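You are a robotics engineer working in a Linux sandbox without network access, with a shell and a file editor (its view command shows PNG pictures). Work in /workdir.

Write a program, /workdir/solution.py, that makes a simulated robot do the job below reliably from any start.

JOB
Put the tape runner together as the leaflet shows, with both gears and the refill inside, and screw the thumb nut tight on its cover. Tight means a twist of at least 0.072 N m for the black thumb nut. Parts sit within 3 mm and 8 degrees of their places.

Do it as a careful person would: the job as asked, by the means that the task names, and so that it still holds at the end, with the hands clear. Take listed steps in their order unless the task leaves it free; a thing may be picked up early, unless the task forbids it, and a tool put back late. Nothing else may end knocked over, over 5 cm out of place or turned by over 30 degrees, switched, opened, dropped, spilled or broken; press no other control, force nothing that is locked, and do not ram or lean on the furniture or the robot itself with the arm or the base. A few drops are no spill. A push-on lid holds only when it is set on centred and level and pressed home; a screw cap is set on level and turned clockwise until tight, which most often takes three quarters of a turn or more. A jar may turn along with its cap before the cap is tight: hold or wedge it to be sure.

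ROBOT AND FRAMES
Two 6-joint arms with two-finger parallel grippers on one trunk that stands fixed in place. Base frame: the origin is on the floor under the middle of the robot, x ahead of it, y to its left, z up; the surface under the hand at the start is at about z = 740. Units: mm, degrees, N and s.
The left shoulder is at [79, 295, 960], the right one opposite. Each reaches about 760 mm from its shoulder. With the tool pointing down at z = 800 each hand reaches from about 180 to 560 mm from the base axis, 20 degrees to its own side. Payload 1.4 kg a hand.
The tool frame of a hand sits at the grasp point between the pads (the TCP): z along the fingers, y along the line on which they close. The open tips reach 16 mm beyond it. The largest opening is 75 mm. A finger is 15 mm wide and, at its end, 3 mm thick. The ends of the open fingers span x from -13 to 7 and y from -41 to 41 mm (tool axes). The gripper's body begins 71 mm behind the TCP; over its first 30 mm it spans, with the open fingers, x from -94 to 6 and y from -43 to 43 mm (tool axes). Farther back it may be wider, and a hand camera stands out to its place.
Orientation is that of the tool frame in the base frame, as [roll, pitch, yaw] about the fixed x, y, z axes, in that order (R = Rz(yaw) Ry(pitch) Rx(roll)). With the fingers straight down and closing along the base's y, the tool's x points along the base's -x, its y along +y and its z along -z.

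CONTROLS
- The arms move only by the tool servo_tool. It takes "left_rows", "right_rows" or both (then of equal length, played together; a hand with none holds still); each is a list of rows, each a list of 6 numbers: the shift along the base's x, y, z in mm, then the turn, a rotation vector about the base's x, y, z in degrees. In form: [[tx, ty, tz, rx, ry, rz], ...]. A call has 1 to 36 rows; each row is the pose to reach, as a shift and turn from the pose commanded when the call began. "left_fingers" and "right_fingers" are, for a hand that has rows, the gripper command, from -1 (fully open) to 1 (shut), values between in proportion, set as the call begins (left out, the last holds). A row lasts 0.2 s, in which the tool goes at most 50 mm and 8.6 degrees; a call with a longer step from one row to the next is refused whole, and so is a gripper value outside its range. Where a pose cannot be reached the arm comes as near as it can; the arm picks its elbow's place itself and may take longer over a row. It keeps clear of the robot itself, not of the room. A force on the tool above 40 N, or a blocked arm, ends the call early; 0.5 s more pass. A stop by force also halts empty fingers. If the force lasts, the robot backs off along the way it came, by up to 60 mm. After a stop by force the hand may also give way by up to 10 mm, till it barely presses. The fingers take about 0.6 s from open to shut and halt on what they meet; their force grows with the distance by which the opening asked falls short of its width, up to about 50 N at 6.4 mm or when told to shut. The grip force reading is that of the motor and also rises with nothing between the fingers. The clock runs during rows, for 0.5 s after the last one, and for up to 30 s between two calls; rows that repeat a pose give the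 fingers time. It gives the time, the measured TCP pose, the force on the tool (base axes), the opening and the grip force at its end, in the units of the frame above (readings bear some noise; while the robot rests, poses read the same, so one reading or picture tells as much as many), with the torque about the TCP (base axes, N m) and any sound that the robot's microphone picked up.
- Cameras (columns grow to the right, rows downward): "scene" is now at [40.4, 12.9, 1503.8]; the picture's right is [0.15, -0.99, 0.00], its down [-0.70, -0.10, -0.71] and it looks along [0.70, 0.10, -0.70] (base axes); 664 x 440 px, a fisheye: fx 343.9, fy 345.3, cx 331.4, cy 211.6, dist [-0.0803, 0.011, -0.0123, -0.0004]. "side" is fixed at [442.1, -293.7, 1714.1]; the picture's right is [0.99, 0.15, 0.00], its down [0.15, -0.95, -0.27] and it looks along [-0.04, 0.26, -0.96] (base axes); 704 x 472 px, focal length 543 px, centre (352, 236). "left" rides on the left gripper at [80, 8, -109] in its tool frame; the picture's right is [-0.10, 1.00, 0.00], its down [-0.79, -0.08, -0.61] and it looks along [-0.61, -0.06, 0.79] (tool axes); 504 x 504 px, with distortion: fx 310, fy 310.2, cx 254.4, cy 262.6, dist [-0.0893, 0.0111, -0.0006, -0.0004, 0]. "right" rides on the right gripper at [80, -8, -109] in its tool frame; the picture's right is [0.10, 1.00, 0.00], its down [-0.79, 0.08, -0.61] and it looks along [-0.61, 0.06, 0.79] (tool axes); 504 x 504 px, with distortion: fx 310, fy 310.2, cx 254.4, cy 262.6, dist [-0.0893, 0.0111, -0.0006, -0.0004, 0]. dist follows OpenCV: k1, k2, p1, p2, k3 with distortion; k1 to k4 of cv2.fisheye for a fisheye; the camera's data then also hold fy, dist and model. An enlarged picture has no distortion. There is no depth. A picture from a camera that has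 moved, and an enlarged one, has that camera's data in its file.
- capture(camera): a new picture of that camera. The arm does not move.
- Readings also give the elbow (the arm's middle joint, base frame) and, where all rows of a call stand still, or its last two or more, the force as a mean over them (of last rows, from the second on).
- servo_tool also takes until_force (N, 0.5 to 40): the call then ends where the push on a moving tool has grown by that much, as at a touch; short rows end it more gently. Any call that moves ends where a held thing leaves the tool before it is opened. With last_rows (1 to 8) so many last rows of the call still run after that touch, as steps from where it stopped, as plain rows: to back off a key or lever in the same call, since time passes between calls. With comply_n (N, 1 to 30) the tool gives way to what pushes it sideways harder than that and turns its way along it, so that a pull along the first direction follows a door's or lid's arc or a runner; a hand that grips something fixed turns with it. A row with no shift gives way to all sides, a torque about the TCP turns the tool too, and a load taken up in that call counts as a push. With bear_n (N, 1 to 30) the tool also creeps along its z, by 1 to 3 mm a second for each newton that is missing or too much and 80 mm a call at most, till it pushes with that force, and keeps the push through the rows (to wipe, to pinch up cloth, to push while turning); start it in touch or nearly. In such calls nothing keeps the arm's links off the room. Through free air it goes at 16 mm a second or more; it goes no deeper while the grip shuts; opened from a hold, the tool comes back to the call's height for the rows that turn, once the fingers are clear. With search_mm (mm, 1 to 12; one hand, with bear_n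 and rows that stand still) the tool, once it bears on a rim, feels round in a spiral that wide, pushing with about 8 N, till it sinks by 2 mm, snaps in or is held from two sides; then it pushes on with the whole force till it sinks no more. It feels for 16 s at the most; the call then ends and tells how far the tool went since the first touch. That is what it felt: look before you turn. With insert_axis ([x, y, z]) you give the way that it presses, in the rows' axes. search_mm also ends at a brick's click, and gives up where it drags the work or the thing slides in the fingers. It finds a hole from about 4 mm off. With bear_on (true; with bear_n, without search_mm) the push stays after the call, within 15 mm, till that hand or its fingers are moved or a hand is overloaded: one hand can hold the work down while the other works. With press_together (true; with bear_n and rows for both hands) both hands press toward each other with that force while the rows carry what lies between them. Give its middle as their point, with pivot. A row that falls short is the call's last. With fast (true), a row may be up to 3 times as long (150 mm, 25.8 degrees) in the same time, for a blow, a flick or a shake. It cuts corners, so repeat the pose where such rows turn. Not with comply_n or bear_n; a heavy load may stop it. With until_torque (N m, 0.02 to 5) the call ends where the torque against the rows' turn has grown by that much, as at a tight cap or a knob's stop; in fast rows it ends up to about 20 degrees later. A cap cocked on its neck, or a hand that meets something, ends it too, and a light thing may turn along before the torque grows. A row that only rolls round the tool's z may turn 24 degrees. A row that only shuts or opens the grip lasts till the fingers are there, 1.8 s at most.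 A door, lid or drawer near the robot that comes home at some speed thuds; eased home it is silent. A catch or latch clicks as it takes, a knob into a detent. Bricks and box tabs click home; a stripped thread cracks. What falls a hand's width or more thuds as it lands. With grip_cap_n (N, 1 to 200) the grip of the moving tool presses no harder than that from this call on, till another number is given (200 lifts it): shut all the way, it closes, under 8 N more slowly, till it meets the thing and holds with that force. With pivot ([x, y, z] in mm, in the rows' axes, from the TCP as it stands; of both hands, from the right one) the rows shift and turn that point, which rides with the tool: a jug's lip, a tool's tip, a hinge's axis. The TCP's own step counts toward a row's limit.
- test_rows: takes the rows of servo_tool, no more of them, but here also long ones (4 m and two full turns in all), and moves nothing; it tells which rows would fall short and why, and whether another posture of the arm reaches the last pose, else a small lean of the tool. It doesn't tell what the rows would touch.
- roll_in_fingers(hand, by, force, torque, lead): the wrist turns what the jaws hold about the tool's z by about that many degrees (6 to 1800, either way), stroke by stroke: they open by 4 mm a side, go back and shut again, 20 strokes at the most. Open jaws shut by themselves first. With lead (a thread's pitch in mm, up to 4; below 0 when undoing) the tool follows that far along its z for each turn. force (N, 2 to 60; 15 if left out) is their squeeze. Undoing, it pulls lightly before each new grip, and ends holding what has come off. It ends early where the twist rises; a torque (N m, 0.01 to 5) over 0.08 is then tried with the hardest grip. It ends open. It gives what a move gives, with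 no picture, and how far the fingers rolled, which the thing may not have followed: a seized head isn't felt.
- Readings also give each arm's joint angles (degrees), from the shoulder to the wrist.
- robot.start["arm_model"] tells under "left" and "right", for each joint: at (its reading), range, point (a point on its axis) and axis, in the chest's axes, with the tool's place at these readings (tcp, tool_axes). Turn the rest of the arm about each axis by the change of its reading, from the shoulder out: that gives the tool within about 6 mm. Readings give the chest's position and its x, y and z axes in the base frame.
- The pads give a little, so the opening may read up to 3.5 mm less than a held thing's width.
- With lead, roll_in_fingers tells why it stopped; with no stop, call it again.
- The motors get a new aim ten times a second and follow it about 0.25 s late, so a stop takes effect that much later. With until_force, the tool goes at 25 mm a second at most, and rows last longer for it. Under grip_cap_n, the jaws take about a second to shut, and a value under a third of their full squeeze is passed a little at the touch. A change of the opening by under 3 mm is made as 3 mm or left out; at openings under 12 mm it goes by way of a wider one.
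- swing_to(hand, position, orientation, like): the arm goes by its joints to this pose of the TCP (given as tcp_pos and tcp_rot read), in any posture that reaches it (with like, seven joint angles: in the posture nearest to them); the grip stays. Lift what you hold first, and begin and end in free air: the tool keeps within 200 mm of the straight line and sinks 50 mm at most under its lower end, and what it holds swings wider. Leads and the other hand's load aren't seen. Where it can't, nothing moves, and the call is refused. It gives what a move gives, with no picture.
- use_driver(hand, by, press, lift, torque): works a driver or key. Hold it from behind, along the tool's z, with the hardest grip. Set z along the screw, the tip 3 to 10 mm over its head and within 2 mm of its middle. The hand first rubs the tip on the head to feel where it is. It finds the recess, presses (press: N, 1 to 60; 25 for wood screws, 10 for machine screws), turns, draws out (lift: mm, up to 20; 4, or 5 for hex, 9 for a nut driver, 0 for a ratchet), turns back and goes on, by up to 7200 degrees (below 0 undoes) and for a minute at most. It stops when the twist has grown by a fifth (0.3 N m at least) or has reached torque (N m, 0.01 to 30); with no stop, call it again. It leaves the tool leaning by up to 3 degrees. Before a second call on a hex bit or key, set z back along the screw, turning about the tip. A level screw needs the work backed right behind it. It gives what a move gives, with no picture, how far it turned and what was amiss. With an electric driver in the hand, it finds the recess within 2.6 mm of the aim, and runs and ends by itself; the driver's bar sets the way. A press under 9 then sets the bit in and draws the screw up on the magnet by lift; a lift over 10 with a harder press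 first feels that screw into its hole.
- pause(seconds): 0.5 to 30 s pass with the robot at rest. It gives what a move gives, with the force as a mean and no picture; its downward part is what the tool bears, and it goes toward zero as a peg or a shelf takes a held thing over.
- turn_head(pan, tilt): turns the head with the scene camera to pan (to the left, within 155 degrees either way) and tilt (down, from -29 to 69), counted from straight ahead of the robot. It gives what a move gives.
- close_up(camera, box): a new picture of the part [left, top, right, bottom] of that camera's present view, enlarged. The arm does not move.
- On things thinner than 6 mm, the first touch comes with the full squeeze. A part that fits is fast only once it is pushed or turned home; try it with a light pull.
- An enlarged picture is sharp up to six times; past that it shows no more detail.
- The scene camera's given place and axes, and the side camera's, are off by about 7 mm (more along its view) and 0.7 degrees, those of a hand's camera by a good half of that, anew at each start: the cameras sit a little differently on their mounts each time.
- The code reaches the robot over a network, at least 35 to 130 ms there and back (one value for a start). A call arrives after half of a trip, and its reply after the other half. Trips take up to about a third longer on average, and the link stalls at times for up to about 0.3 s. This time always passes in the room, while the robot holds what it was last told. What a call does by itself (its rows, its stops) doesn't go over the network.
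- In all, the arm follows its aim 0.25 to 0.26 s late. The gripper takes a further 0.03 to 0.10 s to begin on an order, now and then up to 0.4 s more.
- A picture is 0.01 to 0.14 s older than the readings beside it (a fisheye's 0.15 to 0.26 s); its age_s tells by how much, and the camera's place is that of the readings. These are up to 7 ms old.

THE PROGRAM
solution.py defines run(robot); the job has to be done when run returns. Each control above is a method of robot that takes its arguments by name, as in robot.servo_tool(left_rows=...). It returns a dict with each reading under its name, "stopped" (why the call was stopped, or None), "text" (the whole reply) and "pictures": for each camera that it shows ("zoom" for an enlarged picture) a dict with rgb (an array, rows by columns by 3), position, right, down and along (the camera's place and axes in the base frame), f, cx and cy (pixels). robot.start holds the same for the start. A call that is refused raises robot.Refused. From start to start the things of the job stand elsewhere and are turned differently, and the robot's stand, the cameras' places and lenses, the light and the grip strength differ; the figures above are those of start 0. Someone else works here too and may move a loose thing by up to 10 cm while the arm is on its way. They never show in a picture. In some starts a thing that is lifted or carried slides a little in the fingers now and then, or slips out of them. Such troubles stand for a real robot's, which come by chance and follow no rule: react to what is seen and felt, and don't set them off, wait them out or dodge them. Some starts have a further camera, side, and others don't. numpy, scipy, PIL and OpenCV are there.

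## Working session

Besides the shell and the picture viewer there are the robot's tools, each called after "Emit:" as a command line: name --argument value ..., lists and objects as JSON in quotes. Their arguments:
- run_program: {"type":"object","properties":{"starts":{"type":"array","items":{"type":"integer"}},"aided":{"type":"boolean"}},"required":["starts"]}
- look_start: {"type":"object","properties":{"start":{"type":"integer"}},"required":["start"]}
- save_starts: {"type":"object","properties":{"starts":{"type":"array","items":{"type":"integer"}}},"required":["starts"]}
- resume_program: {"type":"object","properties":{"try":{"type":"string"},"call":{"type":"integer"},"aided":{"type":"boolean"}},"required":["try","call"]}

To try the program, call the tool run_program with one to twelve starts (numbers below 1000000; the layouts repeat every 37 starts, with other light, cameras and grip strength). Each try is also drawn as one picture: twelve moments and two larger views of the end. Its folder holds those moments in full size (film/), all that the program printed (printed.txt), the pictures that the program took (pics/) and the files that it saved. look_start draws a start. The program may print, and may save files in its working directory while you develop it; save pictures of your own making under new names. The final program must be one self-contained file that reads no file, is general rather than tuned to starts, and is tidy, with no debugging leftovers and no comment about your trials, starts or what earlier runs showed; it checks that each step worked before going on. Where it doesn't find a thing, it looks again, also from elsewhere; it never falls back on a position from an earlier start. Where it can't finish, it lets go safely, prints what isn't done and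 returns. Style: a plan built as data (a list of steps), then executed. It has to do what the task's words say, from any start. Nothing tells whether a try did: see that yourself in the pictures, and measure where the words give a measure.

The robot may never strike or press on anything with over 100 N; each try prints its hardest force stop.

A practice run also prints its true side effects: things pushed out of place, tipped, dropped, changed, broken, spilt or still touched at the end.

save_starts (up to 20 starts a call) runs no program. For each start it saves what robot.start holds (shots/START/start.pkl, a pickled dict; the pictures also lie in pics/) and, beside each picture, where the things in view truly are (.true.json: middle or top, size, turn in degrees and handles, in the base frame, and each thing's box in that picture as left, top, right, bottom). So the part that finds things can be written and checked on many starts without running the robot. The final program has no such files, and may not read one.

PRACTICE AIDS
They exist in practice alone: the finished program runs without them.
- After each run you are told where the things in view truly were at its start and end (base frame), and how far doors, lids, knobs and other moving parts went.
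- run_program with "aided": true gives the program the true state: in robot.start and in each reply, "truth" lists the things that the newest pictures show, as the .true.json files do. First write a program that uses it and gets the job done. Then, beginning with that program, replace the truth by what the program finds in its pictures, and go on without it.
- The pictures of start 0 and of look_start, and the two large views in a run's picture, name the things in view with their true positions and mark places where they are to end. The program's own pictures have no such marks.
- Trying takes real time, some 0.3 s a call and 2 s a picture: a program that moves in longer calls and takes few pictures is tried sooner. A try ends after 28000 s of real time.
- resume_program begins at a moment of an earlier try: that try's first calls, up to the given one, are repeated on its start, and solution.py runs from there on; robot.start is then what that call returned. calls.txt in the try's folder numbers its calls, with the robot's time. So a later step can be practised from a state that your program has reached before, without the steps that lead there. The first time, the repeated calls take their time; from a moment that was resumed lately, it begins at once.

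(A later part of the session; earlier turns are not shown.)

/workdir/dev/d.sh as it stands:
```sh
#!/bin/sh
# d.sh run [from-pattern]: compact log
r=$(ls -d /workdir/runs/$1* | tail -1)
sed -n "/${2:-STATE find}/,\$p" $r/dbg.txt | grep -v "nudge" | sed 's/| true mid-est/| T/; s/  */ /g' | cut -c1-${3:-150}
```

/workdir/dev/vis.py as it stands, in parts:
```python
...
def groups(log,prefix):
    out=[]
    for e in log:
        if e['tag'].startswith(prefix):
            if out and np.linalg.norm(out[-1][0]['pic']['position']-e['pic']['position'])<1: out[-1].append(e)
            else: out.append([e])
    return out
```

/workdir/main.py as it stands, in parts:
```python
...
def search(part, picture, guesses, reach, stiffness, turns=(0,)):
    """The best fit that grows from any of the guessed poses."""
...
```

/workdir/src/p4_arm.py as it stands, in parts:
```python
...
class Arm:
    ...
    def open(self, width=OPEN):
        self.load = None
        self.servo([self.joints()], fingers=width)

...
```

```bash
cd /workdir; dev/d.sh 019_start45 "^.232. insert" | grep -v "^\S* \(fetch\|locate\|insert\|settle\)" | head -32 | cut -c1-130; sed -n '/^\[25[0-9]\] lower/,/lower ->/p' runs/019_start45/dbg.txt | grep nudge | sed 's/  */ /g; s/nudge.*->//' | cut -c1-70 | head -16; dev/d.sh 019_start41 "^.116. insert" | sed -n 5,18p | cut -c1-130;  dev/d.sh 019_start41 "^.241. insert" | head -18 | cut -c1-130
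```

```text
[232] plans 12 [('left', 0, 10, 0, True), ('left', 8, 10, 8, True)]
[235] inspect cover q=0.92 [441.8 -20.6 749. ] yaw -3.4 tilt 0.3 | T [-10.7 -20.8 0.3] yaw -4.0 tilt 0
[235] pick ['cover'] t=236
[235] plans 12 [('left', 0, 10, 0, True), ('left', 8, 10, 8, True)]
[240] pick cover q=0.95 [442.1 -21.7 749.3] yaw -3.3 tilt 0.2 | T [-11. -19.7 -0. ] yaw -4.0 tilt 0
[246] HOLD l-3/10
[247] shut 53.4
[250] sight_load cover q=0.96 [440.3 -19.7 791.3] yaw -3.8 tilt 0.8 | T [-11.2 -19.4 -0.7] yaw -4.0 tilt 1
[250] in hand [ 2.7 -0.2 23.1] up [-10. 0.3] x -0.5
[250] line_up ['left'] t=246
[252] sight_shell shell q=0.59 [393.1 125.4 748.9] yaw -89.3 tilt 0.0 | T [-12.4 -21.5 -0.4] yaw -90.0 tilt 0
[255] sight_load cover q=0.93 [394.3 124.1 771.5] yaw -89.5 tilt 0.8 | T [-10.4 -21.2 0.6] yaw -90.0 tilt 1
[255] in hand [ 2.9 -0.2 22.9] up [-10.1 0.3] x -0.5
[256] sight_shell shell q=0.17 [392.8 125.4 748.9] yaw -89.3 tilt 0.0 | T [-12.1 -21.6 -0.4] yaw -90.0 tilt 0
[256] lower ['left'] t=256
[295] lower -> False
[297] line_up ['left'] t=395
[299] sight_shell shell q=0.66 [392.1 125.8 748.9] yaw -89.1 tilt 0.0 | T [-12.5 -20.9 -0.4] yaw -89.0 tilt 0
[302] sight_load cover q=0.94 [394.1 124.6 773.2] yaw -89.3 tilt 0.9 | T [-11.3 -21.8 -0.1] yaw -90.0 tilt 1
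[302] in hand [ 2.9 -0.2 22.8] up [-10.3 0.4] x -0.5
[303] sight_shell shell q=0.66 [390.2 125.9 749. ] yaw -89.1 tilt 0.0 | T [-10.6 -21. -0.5] yaw -89.0 tilt 0
[303] lower ['left'] t=403
[316] lower -> True
[316] let_go ['left'] t=430
[319] is_seated ['left', 'cover'] t=434
[323] sight_shell shell q=0.00 [390.5 124.8 749. ] yaw -89.7 tilt 0.0 | T [-10.7 -19.9 -0.5] yaw -90.0 tilt 0
[324] is_seated cover q=0.86 [392.3 124.7 747.5] yaw -90.2 tilt 6.6 | T [-11.3 -21.4 2.2] yaw -89.0 tilt 0
[324] TROUBLE the cover is not in its place
[324] recover [] t=437
[326] plans 33 [('left', 0, 0, 0, True), ('left', 0, 10, 0, True)]
[329] inspect cover q=0.61 [396. 124.4 742.8] yaw -90.2 tilt 11.7 | T [-14.2 -21.3 6.6] yaw -89.0 tilt 0
[329] pick ['cover'] t=440
[257]  [-1.2 -0. 15. 0.2 -0.3 0.2] [-0.2 -0.1 0.5]
[258]  [-1. -0.1 12.5 0.3 -0. 0.1] [-6.6 2.9 0.9]
[259]  [-1. -0.7 12.1 0.2 0.1 0.1] [-0.3 0.2 0.2]
[260]  [ 0.4 -0.3 12.5 0.1 -0.1 0.1] [-1.9 0.6 0.1]
[261]  [ 1.7 -1.6 11.2 -0.4 -0.3 -0.4] [0. 0.3 0.9]
[262]  [ 0.9 -0.9 8.4 -0.2 -0. -0.1] [-1.5 1.2 1. ]
[263]  [ 1.1 -1. 7.9 -0.2 -0.1 -0.1] [-0.1 -0.6 3.3]
[264]  [ 1.2 -1. 7.5 -0.2 -0.1 -0.1] [ 1.3 -0.9 4.9]
[265]  [ 1.3 -1. 7.1 -0.3 -0.2 -0.1] [ 1.8 -0.9 7.5]
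[266]  [ 1. -1. 7. -0.4 -0.4 0.7] [ 1.2 -1. 5.9]
[267]  [ 2.3 -1.1 7.6 -0.1 -0.2 -0.6] [ 1.7 -0.7 4.9]
[268]  [ 1.7 -0.8 7.2 -0.2 -0.4 -0.5] [ 1.9 -1.3 5.6]
[269]  [ 1.5 -1.5 7.2 0. -0.4 1.9] [-2.7 2.7 4.7]
[270]  [ 2.3 -0.4 6.8 -0.3 -0.4 -1. ] [-1.3 -0.7 6.5]
[271]  [ 1.6 -1.7 7.2 -0.2 -0.5 -0.8] [0.5 0.7 4.7]
[272]  [ 2. -0.5 7.5 -0.2 -0.3 1.5] [-2.2 0.7 5.3]
[119] inspect blue gear q=0.93 [381.2 17.6 748.6] yaw 1.4 tilt 0.7 | T [ 6.7 -4.7 0.4] yaw -145.0 tilt 0
[119] pick ['blue gear'] t=110
[119] plans 111 [('left', 0, 0, 0, True), ('left', 15, 0, 0, True)]
[124] pick blue gear q=0.94 [381.2 17.5 749.1] yaw 1.4 tilt 0.5 | T [ 6.7 -4.5 -0.1] yaw -145.0 tilt 0
[126] settle [-0.5 -0.9 1.9 -0.2 -0.2 -0.3]
[128] settle [-0.4 -0.3 0.2 0.4 0. -0.1]
[128] HOLD l1/0
[129] shut 10.8
[132] sight_load blue gear q=0.63 [379.3 18.4 789.3] yaw 1.3 tilt 1.1 | T [ 6.6 -4.3 -0.2] yaw -145.0 tilt 1
[132] sight_load blue gear q=0.62 [379.2 18.4 789.3] yaw 2.2 tilt 1.1 | T [ 6.6 -4.3 -0.3] yaw -145.0 tilt 1
[132] in hand [ 1.3 -0.1 19.6] up [-0.2 -0.2] x 0.1
[132] line_up ['left'] t=124
[134] sight_shell shell q=0.89 [526.3 107.5 748.8] yaw -90.9 tilt 0.1 | T [ 5.2 -5.6 -0.2] yaw -91.0 tilt 0
[134] TROUBLE a pose is beyond the left arm's reach
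[241] insert ['cover'] t=245
[241] fetch ['cover'] t=245
[241] locate ['cover'] t=245
[241] plans 4 [('right', 172, 50, -8, False), ('right', 155, 50, -25, False)]
[247] inspect cover q=0.97 [626.4 15.6 749.4] yaw -110.6 tilt 0.7 | T [ 5.4 -2.7 -0.5] yaw -110.0 tilt 0
[247] pick ['cover'] t=251
[247] plans 4 [('right', 172, 50, -8, False), ('right', 155, 50, -25, False)]
[252] pick cover q=0.72 [626.5 15.4 748.5] yaw -110.2 tilt 0.8 | T [ 5.2 -2.4 0.5] yaw -110.0 tilt 0
[256] settle [-1.6 0.5 -2.6 -0. 0.2 0.1]
[259] settle [-0.7 0.7 -0.8 0. -0. 0.1]
[259] HOLD r62/50
[260] shut 53.5
[263] sight_load cover q=0.49 [624.1 14.2 793.8] yaw -110.5 tilt 0.7 | T [ 4.6 -2.2 0. ] yaw -110.0 tilt 1
[263] sight_load cover q=0.64 [623.2 13.1 793. ] yaw -128.7 tilt 11.6 | T [11.9 -7.3 -4.2] yaw -110.0 tilt 1
[263] in hand [11.4 0.3 19.5] up [-50.1 -0.7] x 10.3
[263] lay_down ['right'] t=264
[263] TROUBLE there is no room to lay the cover down
[263] recover [] t=265
```

```bash
cd /workdir/dev; python3 show.py 019_start45 252 256 299 303 323 324 329 019_start41 247 252 263 019_start39 is_seated,cover 019_start49 is_seated,cover
```

```text
(no output)
```

View /workdir/v/f.png

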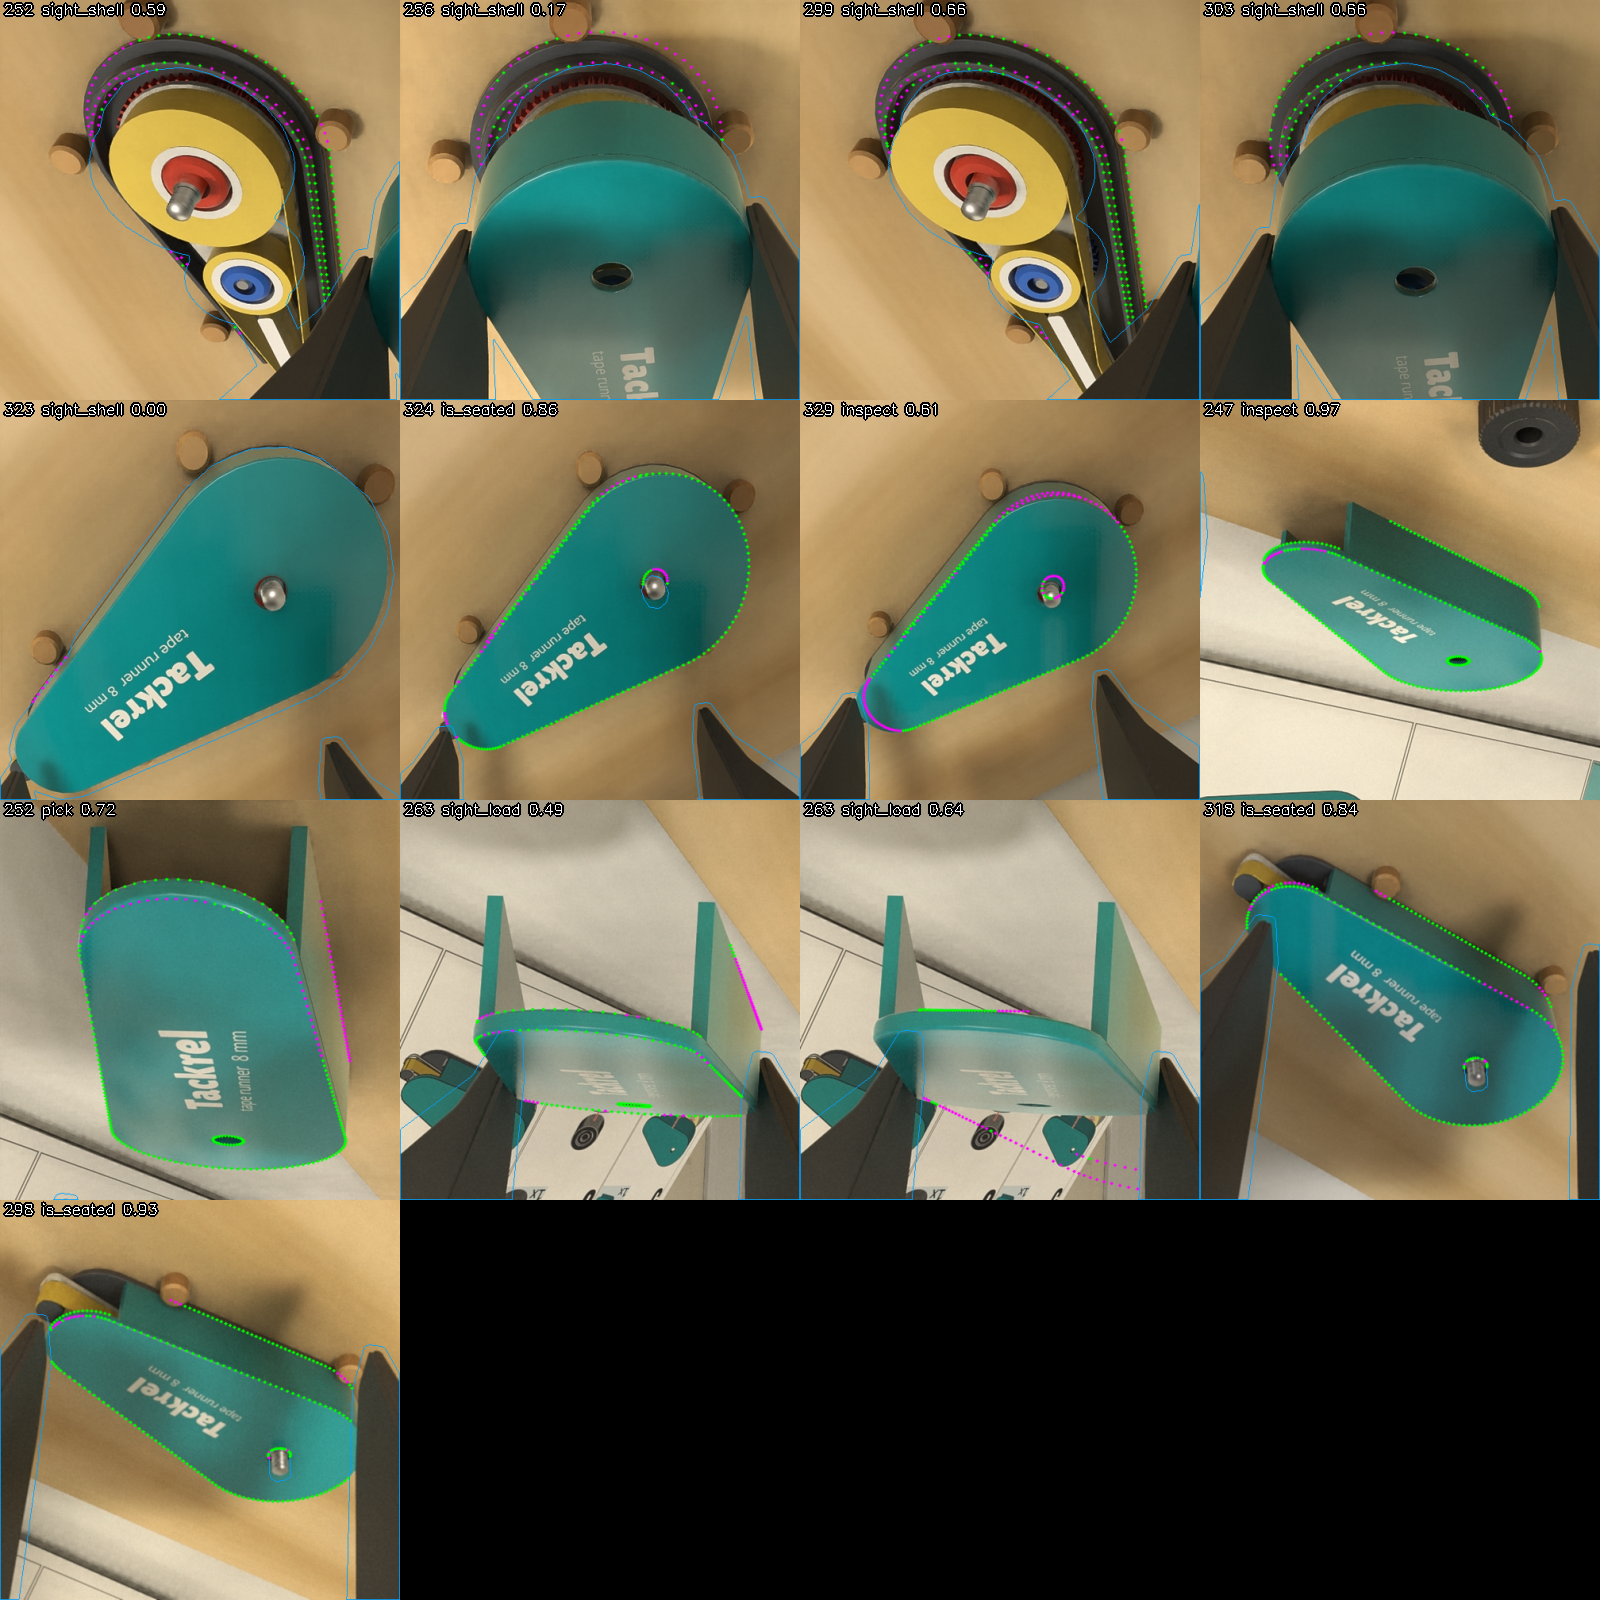

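```bash
cd /workdir; cat > dev/tr.py <<'E'
import sys,glob,re,numpy as np
for r in sorted(glob.glob('/workdir/runs/'+sys.argv[1]+'*')):
    part=None;T=[]
    for l in open(r+'/dbg.txt'):
        m=re.search(r"\] (?:insert|fasten) \['([^']*)",l)
        if m: part=m[1]
        m=re.search(r'nudge \[(.*?)\] -> \[(.*?)\] \[(.*?)\]',l)
        if m: T.append([np.array(g.split(),float) for g in m.groups()])
        if 'lower ->' in l:
            if len(sys.argv)<3 or sys.argv[2] in part:
                print(r[-11:],part,' '.join(('*' if t[0][2]==0 else '')+'%.0f,%.0f,%.1f'%tuple(t[1][:3]) for t in T).replace('-0,','0,'),l.split()[-1])
            T=[]
E
python3 dev/tr.py 019
```

```text
019_start39 red gear -1,0,29.7 0,0,29.0 1,-1,28.5 2,-2,27.4 -2,1,20.9 -2,1,18.2 -1,1,17.2 0,0,15.7 -1,0,12.0 0,0,9.1 0,0,7.4 1,-1,6.2 *-2,1,-0.0 -2,2,-0.8 -3,2,-1.4 -1,0,-1.2 1,0,5.9 True
019_start39 blue gear 0,-1,16.0 *0,-1,15.5 0,0,15.7 1,1,13.8 1,1,13.1 1,1,12.7 1,1,13.0 *0,1,12.9 *2,1,12.7 *2,1,13.3 *2,0,13.0 *2,2,13.2 *-1,-1,11.5 -2,-2,6.2 -2,-2,4.3 -2,-2,1.9 -2,-2,1.5 -2,-2,2.4 True
019_start39 refill -1,2,13.0 2,-1,15.1 1,0,13.7 -1,2,11.7 1,0,14.4 2,0,16.0 1,0,15.9 0,0,13.6 -1,0,12.0 -1,1,10.6 0,0,6.7 0,0,3.9 0,-1,0.7 2,-2,-0.2 1,-2,-1.1 1,-2,-1.1 0,-1,-0.5 True
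019_start39 cover 0,-1,14.5 0,-1,8.3 0,0,10.1 0,-1,10.6 0,-1,10.7 0,0,12.1 0,-1,12.2 1,1,15.4 0,0,13.0 1,1,12.5 0,1,10.2 0,1,8.2 1,1,7.8 0,0,3.4 0,1,1.5 0,0,-0.2 0,0,-0.3 -1,0,1.4 True
019_start41 red gear 0,0,27.4 -1,-1,23.3 -2,0,17.1 -2,0,16.8 -2,-1,16.4 -1,-1,16.0 0,-1,16.3 *-2,-1,9.3 -2,-1,6.5 -1,-1,4.3 -1,-1,2.9 0,-1,0.0 -1,-1,-1.1 -1,-1,-1.5 1,-1,4.6 True
019_start41 blue gear -1,0,16.9 0,1,13.7 0,1,14.1 0,1,13.6 1,1,15.5 0,1,14.4 0,1,14.7 2,-2,20.8 0,-1,18.4 0,-1,17.5 -2,0,13.2 -1,0,12.4 0,-1,12.8 0,0,12.3 *-2,1,0.9 -2,1,0.2 -2,1,-0.8 -1,0,-0.5 -1,0,-0.5 0,-1,4.9 True
019_start41 refill -2,2,10.4 2,-1,16.4 -2,2,11.2 2,0,16.2 1,0,13.1 -1,1,11.5 0,1,12.7 -1,1,13.2 2,-1,15.0 1,0,13.1 0,0,9.9 0,0,8.8 0,0,5.7 0,0,1.8 1,0,0.0 1,-1,-0.5 -1,0,2.0 True
019_start45 red gear 2,-2,31.4 1,0,29.4 0,0,29.0 -1,0,27.6 0,0,27.5 1,-2,27.0 -1,0,24.5 0,0,20.7 0,-1,17.3 0,0,14.2 0,0,10.8 0,0,8.0 0,0,4.5 0,-1,2.9 0,0,-0.4 0,0,-0.5 0,-1,-0.8 0,0,-1.4 0,0,-0.5 True
019_start45 blue gear 0,1,17.4 0,0,16.3 0,0,13.6 0,0,10.6 1,0,8.3 1,-1,6.5 1,-1,3.5 0,0,-0.7 0,0,-0.9 0,0,-0.8 0,0,-1.2 0,0,-0.2 True
019_start45 refill -1,0,16.9 -1,0,15.5 -2,1,11.9 -1,0,13.3 0,0,13.7 0,-1,13.9 0,0,13.8 0,0,11.6 0,0,9.2 1,0,6.8 1,0,3.9 1,0,1.7 1,0,0.6 1,0,0.4 1,0,-0.0 1,0,1.2 True
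019_start45 cover -1,0,15.0 -1,0,12.5 *-1,-1,12.1 0,0,12.5 2,-2,11.2 1,-1,8.4 1,-1,7.9 1,-1,7.5 1,-1,7.1 *1,-1,7.0 *2,-1,7.6 *2,-1,7.2 *2,-2,7.2 *2,0,6.8 *2,-2,7.2 *2,0,7.5 *2,-1,7.2 *2,-1,7.4 *1,-1,7.2 *2,-1,7.3 *2,0,7.1 *1,-1,7.4 *2,0,7.2 *2,-1,7.2 *2,0,7.4 *0,-1,7.3 *2,0,7.2 *1,0,7.5 *1,0,7.6 *1,1,7.0 *0,-1,7.1 *0,1,7.2 *0,-1,7.6 *1,1,7.5 *-1,0,7.0 *0,0,7.4 *-1,0,7.3 *-1,-1,7.1 *-1,1,7.3 False
019_start45 cover 0,1,15.3 -1,1,12.7 0,0,12.9 0,-1,10.9 0,-1,8.1 0,-1,4.7 0,-1,3.7 0,-1,3.2 0,-1,2.1 0,-1,1.7 *0,-1,1.7 *0,-1,1.4 0,-1,2.4 True
019_start49 red gear -1,0,28.2 -1,1,24.0 0,1,25.6 0,1,25.8 1,0,28.8 0,0,28.5 0,0,27.2 0,1,24.4 1,0,24.2 0,1,20.5 1,0,20.8 1,0,18.4 1,0,16.8 *0,0,16.5 *1,-1,16.9 *1,-1,17.0 *1,-2,13.8 1,-2,12.5 1,-2,9.4 1,-2,6.2 1,-2,1.3 0,-1,-0.3 0,-1,-0.6 -2,0,0.0 True
019_start49 blue gear -1,1,15.0 -1,0,14.8 -1,0,12.7 2,1,17.7 1,0,16.7 0,0,16.1 0,0,16.2 0,0,14.8 0,0,13.0 0,0,12.6 0,0,5.8 -1,0,3.0 -1,0,0.6 -1,0,0.2 -1,0,0.1 -1,0,0.3 True
019_start49 refill -1,1,10.4 0,0,12.3 0,0,12.3 2,-1,12.3 1,0,10.0 1,0,8.7 1,0,8.5 *-1,1,5.1 0,1,3.7 *3,-1,2.0 3,-1,1.5 1,0,1.8 True
019_start49 cover -1,-1,9.6 -1,-1,9.3 2,2,15.2 -2,-1,10.8 2,1,14.8 0,-1,11.8 0,-1,11.5 0,-1,11.6 1,0,11.1 2,0,9.4 1,0,6.2 1,0,5.4 0,0,1.2 0,0,0.9 0,0,0.8 0,0,3.2 True
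```

```bash
cd /workdir; for r in runs/019*; do grep -B3 -A6 "HOLD" $r/dbg.txt | grep "settle\|HOLD\|in hand\|sight_load" | awk '/settle/{s=$0} /HOLD/{h=$3; ss=s; f=1} /sight_load/{p=$3} /in hand/{if(f){print p,h,ss,$0; f=0}}' | sed 's/  */ /g; s/\[[0-9]*\] //g' | cut -c1-130; done
```

```text
red l30/0 settle [ 0.9 -0.9 1.3 -0.2 -0.1 -0.1] in hand [ 1. -0.1 22.3] up [-0.3 0.1] x -28.7
blue r45/14 settle [-0.2 -0.1 0.2 -0.3 -0.1 0.2] in hand [-2. 0.1 23.1] up [13.1 -0.1] x -40.3
refill l-11/10 settle [-0.8 0.1 0.1 0.2 0.2 -0.1] in hand [ 4.1 -0.2 20.3] up [-10.3 -0.2] x -0.3
refill l-119/0 settle [-0.1 0.2 0.7 0.1 -0.1 -0.1] in hand [ 2.8 -0.1 19. ] up [-0.2 -0.1] x 0.6
cover r121/0 settle [-0.9 -0. -0.6 -0.1 0. 0.2] in hand [-0.4 -0. 20.6] up [-0.7 0.2] x -0.5
red l1/0 settle [ 0.3 -0.1 0.9 0. 0.1 -0.3] in hand [ 1.1 -0.2 21. ] up [-0.4 0.1] x -0.1
blue l1/0 settle [-0.4 -0.3 0.2 0.4 0. -0.1] in hand [ 1.3 -0.1 19.6] up [-0.2 -0.2] x 0.1
blue l-91/0 settle [ 0.2 0.1 -0.4 0.1 0.1 0.1] in hand [ 0.7 -0.1 21.9] up [-0.4 0.1] x 0.1
refill l104/0 settle [ 0.7 -0.7 0.9 -0. -0.2 0. ] in hand [ 0.7 -0.1 16.8] up [0.5 0.2] x 10.6
cover r62/50 settle [-0.7 0.7 -0.8 0. -0. 0.1] in hand [11.4 0.3 19.5] up [-50.1 -0.7] x 10.3
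red l0/0 settle [ 0.2 -0.2 -0.2 0.1 0.2 -0.1] in hand [ 0.3 -0.2 20. ] up [-0.4 0.2] x 0.1
blue l46/0 settle [ 0.4 -0.4 0.4 -0.2 -0.2 0.1] in hand [ 1. -0.1 20.6] up [-0.6 0.5] x -40.6
refill l-15/0 settle [-0.8 0.3 -0.2 -0. 0.4 0.1] in hand [-0. -0.2 17.3] up [-0.1 -0.1] x 1.1
cover l-3/10 settle [-0.2 0.2 -0.3 -0.1 0. -0.1] in hand [ 2.7 -0.2 23.1] up [-10. 0.3] x -0.5
red l47/0 settle [-0.4 0.7 -0.8 -0.1 -0. 0. ] in hand [ 0.8 -0.1 21. ] up [-0.4 -0.2] x -40.4
blue r11/10 settle [-0.4 0.1 -0.2 -0. -0.2 -0.1] in hand [ 3.9 -0. 21.6] up [-10.3 0.4] x 0.1
refill l28/0 settle [ 0.6 -0.6 0.7 0.1 -0.3 -0. ] in hand [ 0.3 -0.3 17.4] up [0.4 0.1] x -0.7
refill l-120/10 settle [-0.3 -0.6 0.4 0.1 0.1 -0.2] in hand [ 1.6 -0.2 17.9] up [-10. 0.1] x 0.5
cover r105/10 settle [-0.1 0.3 -0.7 0. 0.1 0.2] in hand [ 2.9 -0.1 22. ] up [-11.8 0.3] x -0.3
```

```bash
cd /workdir; ls; wc -l src/*.py; cat src/p1_geometry.py src/p2_*.py
```

```text
__pycache__
dev
kin0.py
main.py
mont.py
pics
runs
sheet.py
shots
solution.py
src
start0
summ.py
v
    2 src/ed.py
   78 src/p1_geometry.py
  158 src/p2_parts.py
  200 src/p3_vision.py
  275 src/p4_arm.py
   66 src/p5_calibration.py
  154 src/p6_bench.py
  109 src/p7_planning.py
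  177 src/p8_job.py
   30 src/p9_run.py
 1249 total
"""Put the tape runner together: red gear, blue gear, refill, cover, thumb nut.

The head camera finds the parts.  Each arm calibrates itself against the shell, so that
poses are kept in one level frame that is tied to the shell.  Hand cameras measure the
parts, lying or held, by fitting edge models.  Units are mm, degrees and N.
"""
import itertools
from dataclasses import dataclass, field

import cv2
import numpy as np
from scipy.linalg import block_diag
from scipy.optimize import least_squares
from scipy.spatial.transform import Rotation


class Trouble(Exception):
    """An action did not work out, and the step has to be tried again."""


# ----------------------------------------------------------------------------- geometry

def cos_sin(angle):
    return np.cos(np.radians(angle)), np.sin(np.radians(angle))


def rot_x(angle):
    c, s = cos_sin(angle)
    return np.array([[1, 0, 0], [0, c, -s], [0, s, c]])


def rot_y(angle):
    c, s = cos_sin(angle)
    return np.array([[c, 0, s], [0, 1, 0], [-s, 0, c]])


def rot_z(angle):
    c, s = cos_sin(angle)
    return np.array([[c, -s, 0], [s, c, 0], [0, 0, 1]])


def pose(rotation=np.eye(3), at=(0, 0, 0)):
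    matrix = np.eye(4)
    matrix[:3, :3], matrix[:3, 3] = rotation, at
    return matrix


def invert(frame):
    return pose(frame[:3, :3].T, -frame[:3, :3].T @ frame[:3, 3])


def apply(frame, points):
    return np.asarray(points, float) @ frame[:3, :3].T + frame[:3, 3]


def moved(frame, shift=(0, 0, 0), turn=(0, 0, 0)):
    """The frame shifted, and turned about its own origin, in the outer axes."""
    return pose(Rotation.from_rotvec(turn, degrees=True).as_matrix() @ frame[:3, :3], frame[:3, 3] + shift)


def raised(frame, height):
    return pose(frame[:3, :3], frame[:3, 3] + [0, 0, height])


def difference(goal, frame):
    """Shift and rotation vector that take the frame to the goal."""
    turn = Rotation.from_matrix(goal[:3, :3] @ frame[:3, :3].T).as_rotvec(degrees=True)
    return np.r_[goal[:3, 3] - frame[:3, 3], turn]


def tilt_of(frame):
    return np.degrees(np.arccos(np.clip(frame[2, 2], -1, 1)))


def bearing(vector):
    return np.degrees(np.arctan2(vector[1], vector[0]))


# -------------------------------------------------------------------------------- parts

# An edge is known by the colour mix that is higher on its inner side; "any" has no sign.
MIXES = {"red": (1, -1, 0), "blue": (-1, 0, 1), "teal": (-1, .6, .4), "yellow": (0, 1, -1),
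         "white": (0, 0, 1), "black": (-.2, -.8, 0), "light": (.33, .34, .33),
         "dim": (-.33, -.34, -.33), "any": (.33, .34, .33)}
MIX_INDEX = {None: -1, **{name: index for index, name in enumerate(MIXES)}}
MIX_WEIGHTS = np.array(list(MIXES.values()), np.float32)
IS_HUE = np.abs(MIX_WEIGHTS.sum(1)) < .1


def arc(x, radius, count, start=0, end=360):
    """Points and outward normals of an arc about (x, 0)."""
    normals = np.column_stack(cos_sin(start + (end - start) * (np.arange(count) + .5) / count))
    return np.c_[normals * radius + [x, 0], normals]


def teardrop(back, length, nose, count, reach=None):
    """Outline round two circles; with reach, it is open and its sides end at that share."""
    angle = np.degrees(np.arccos((back - nose) / length))
    pieces = [arc(0, back, 3 * count, angle, 360 - angle)]
    if reach is None:
        pieces.append(arc(length, nose, 2 * count, -angle, angle))
    share = (reach or 1) * (np.arange(2 * count)[:, None] + .5) / (2 * count)
    for normal in (np.array(cos_sin(angle)), np.array(cos_sin(-angle))):
        points = (1 - share) * back * normal + share * (nose * normal + [length, 0])
        pieces.append(np.c_[points, np.tile(normal, (2 * count, 1))])
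    return np.vstack(pieces)


def bar(start, end, half_width, count):
    return np.array([[x, side * half_width, 0, side] for side in (1, -1) for x in np.linspace(start, end, count)])


def rim(outline, z, near, far, teeth=0):
    """Edge samples: point, normal, tangent, mix on the near and the far side, half a tooth pitch."""
    return np.array([[x, y, z, nx, ny, 0, -ny, nx, 0, MIX_INDEX[near], MIX_INDEX[far], teeth]
                     for x, y, nx, ny in outline])


@dataclass(eq=False)
class Part:
    """The origin lies in the underside, on the main bore; x points to the nose."""
    name: str
    colour: str
    rims: list                # edges that are fixed to the part
    solids: list              # (x, radius, length, end radius, bottom, top)
    flanks: list = field(default_factory=list)  # (x, radius, bottom, top, mix) of upright cylinders
    round: bool = True
    grip_width: float = 0
    grip_floor: float = 0     # the finger tips stay above this height on the part
    grip_force: float = 20
    grip_skews: tuple = (0,)  # turns of the fingers from square across an oblong part
    seat: tuple = (0, 0, 0)   # its place on the shell
    guide: float = 0          # height over the seat at which it first meets a stud or hub

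    @property
    def radius(self):
        return self.solids[0][1]

    @property
    def height(self):
        return max(solid[5] for solid in self.solids)

    def shell_points(self):
        """For each solid, points round its bottom and top."""
        for x, radius, length, end, bottom, top in self.solids:
            ring = np.vstack([arc(x, radius, 20), arc(x + length, end, 12)])[:, :2]
            yield np.vstack([np.c_[ring, np.full(len(ring), z)] for z in (bottom, top)])

    def points(self):
        return np.vstack(list(self.shell_points()))

    def middle(self):
        points = self.points()
        return (points.min(0) + points.max(0)) / 2

    def span(self):
        return np.ptp(self.points()[:, 0])

    def distance(self, points):
        """Signed distance of points, given in the part's frame, from its solids."""
        gaps = []
        for x, radius, length, end, bottom, top in self.solids:
            along, across = points[..., 0] - x, np.abs(points[..., 1])
            taper = (radius - end) / length if length else 0
            foot = np.clip(along - across * taper / np.sqrt(1 - taper ** 2), 0, length)
            sideways = np.hypot(along - foot, across) - (radius - taper * foot)
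            gaps.append(np.maximum(sideways, np.maximum(bottom - points[..., 2], points[..., 2] - top)))
        return np.min(gaps, 0)

    def edges(self, eye):
        """The edge samples that are in sight from the eye, and the mix of each."""
        rows = list(self.rims)
        for x, radius, bottom, top, mix in self.flanks:
            sight = eye[:2] - [x, 0]
            spread = np.degrees(np.arccos(min(1, radius / np.hypot(*sight))))
            for c, s in (cos_sin(bearing(sight) + spread), cos_sin(bearing(sight) - spread)):
                rows.append([[x + radius * c, radius * s, z, c, s, 0, 0, 0, 1, MIX_INDEX[mix], MIX_INDEX[mix], 0]
                             for z in np.linspace(bottom, top, 6)])
        rows = np.vstack(rows)
        rays = eye - rows[:, :3]
        mixes = np.where((rays * rows[:, 3:6]).sum(1) > 0, rows[:, 9], rows[:, 10]).astype(int)
        rays /= np.linalg.norm(rays, axis=1, keepdims=True)
        probes = rays[:, None] * np.geomspace(1, 40, 28)[:, None]
        seen = (mixes >= 0) & (self.distance(rows[:, None, :3] + probes).min(1) > -.15)
        backed = self.distance(rows[:, None, :3] - probes).min(1) < -.1
        mixes[backed & (mixes == MIX_INDEX[self.colour])] = MIX_INDEX["any"]
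        return rows[seen], mixes[seen]


def gear(name, colour, radius, hub, bore, **details):
    rims = [rim(arc(0, radius - .05, 80), -.2, colour, None, 1), rim(arc(0, radius, 80), 2.85, None, colour, 1),
            rim(arc(0, bore, 40), 14, "dim", "dim"), rim(arc(0, hub, 30), 12.8, "any", "any"),
            rim(arc(0, hub - 1.2, 24), 14, "any", "any"), rim(arc(0, hub, 24), 2.9, "any", None)]
    solids = [(0, radius, 0, radius, 0, 2.9), (0, hub, 0, hub, 2, 12.8), (0, hub - 1.2, 0, hub - 1.2, 2, 14)]
    return Part(name, colour, rims, solids, [(0, hub, 4, 12, "any")], grip_width=2 * hub, grip_floor=6, **details)


SHELL = Part(
    "shell", "black",
    [rim(teardrop(26.9, 69.9, 12.9, 14), -.3, "black", None), rim(teardrop(26.9, 69.9, 12.9, 14), 2.15, None, "black"),
     rim(teardrop(24.37, 69.9, 10.5, 12, .85), 6.87, "any", "black"),
     rim(teardrop(23.02, 69.9, 9.14, 12, .85), 6.87, "any", "any"),
     rim(arc(31, 2.2, 20), 14.85, "light", "light"), rim(arc(0, 3, 24), 19.2, "light", None)],
    [(0, 26.9, 69.9, 12.9, 0, 2.15), (0, 24.37, 62, 12, 2, 6.87), (0, 3, 0, 3, 2, 19.2), (0, 2.5, 0, 2.5, 19, 27),
     (31, 2.2, 0, 2.2, 2, 14.85)],
    [(0, 2.55, 21.7, 24.6, "light"), (0, 3, 8.7, 17.2, "any"), (31, 2.2, 7.7, 12.7, "any")], round=False)
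RED_GEAR = gear("red gear", "red", 19.66, 7.03, 3.52, seat=(0, 0, 2.2), guide=25)
BLUE_GEAR = gear("blue gear", "blue", 12.64, 6.03, 2.73, seat=(31, 0, 2.2), guide=13)
REFILL = Part(
    "refill", "yellow",
    [rim(arc(0, 18.46, 70), 10, "any", "yellow"), rim(arc(0, 18.46, 40, 85, 300), 1.5, "yellow", None),
     rim(arc(0, 9.8, 44), 10, "white", "white"), rim(arc(0, 7.58, 36), 10, "dim", "dim"),
     rim(arc(31.1, 10.9, 44), 10, "any", "yellow"), rim(arc(31.1, 8.79, 40), 10, "white", "white"),
     rim(arc(31.1, 6.58, 32), 10, "dim", "dim"), rim(arc(86.33, 3.63, 24), 9.84, "black", "black"),
     rim(bar(46, 79, 2.12, 14), 10, "any", "white")],
    [(0, 18.46, 0, 18.46, 0, 10), (31.1, 10.9, 0, 10.9, 0, 10), (44, 3.6, 42.3, 3.6, 0, 9.8)],
    round=False, grip_width=36.9, grip_floor=3.5, grip_skews=(0, 10, -10, 25, 40), seat=(0, 0, 5.2), guide=11)
COVER = Part(
    "cover", "teal",
    [rim(teardrop(26.85, 69.9, 12.73, 18), 17.6, "any", "teal"), rim(arc(69.9, 12.73, 30, -78, 78), 15.6, "teal", None),
     rim(teardrop(26.9, 69.9, 12.93, 18, .78), 0, "teal", None), rim(arc(0, 3.58, 30), 17.6, "any", "any")],
    [(0, 26.85, 69.9, 12.73, 15.6, 17.6), (0, 26.85, 44, 17.9, 0, 17.6)],
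    round=False, grip_width=53.7, grip_floor=7, grip_skews=(0, 8, -8, 25, -25, 42, -42), seat=(0, 0, 2.2), guide=9.5)
NUT = Part(
    "thumb nut", "black",
    [rim(arc(0, 11, 70), 9.1, None, "black", .7), rim(arc(0, 11, 70), .7, "black", None, .7),
     rim(arc(0, 2.85, 24), 8.9, "dim", "dim"), rim(arc(0, 3.37, 24), 9.55, "any", "any"),
     rim(arc(0, 6.8, 30), 9.95, "any", "any"), rim(arc(0, 6.15, 30), 9.55, "any", "any")],
    [(0, 11, 0, 11, .7, 8.9), (0, 7, 0, 7, 0, 8.9)], [(0, 11, 1, 8.5, "black")],
    grip_width=22, grip_floor=2.5, seat=(0, 0, 19.8), guide=7.2)

BOARD_TOP, BOARD_THICKNESS = 749, 9
BOARD_MIDDLE, BOARD_HALF = np.array([24, -35]), np.array([250, 130])  # in the shell's frame
LEAFLET_FOOT = 150                                                     # along the shell's y
```

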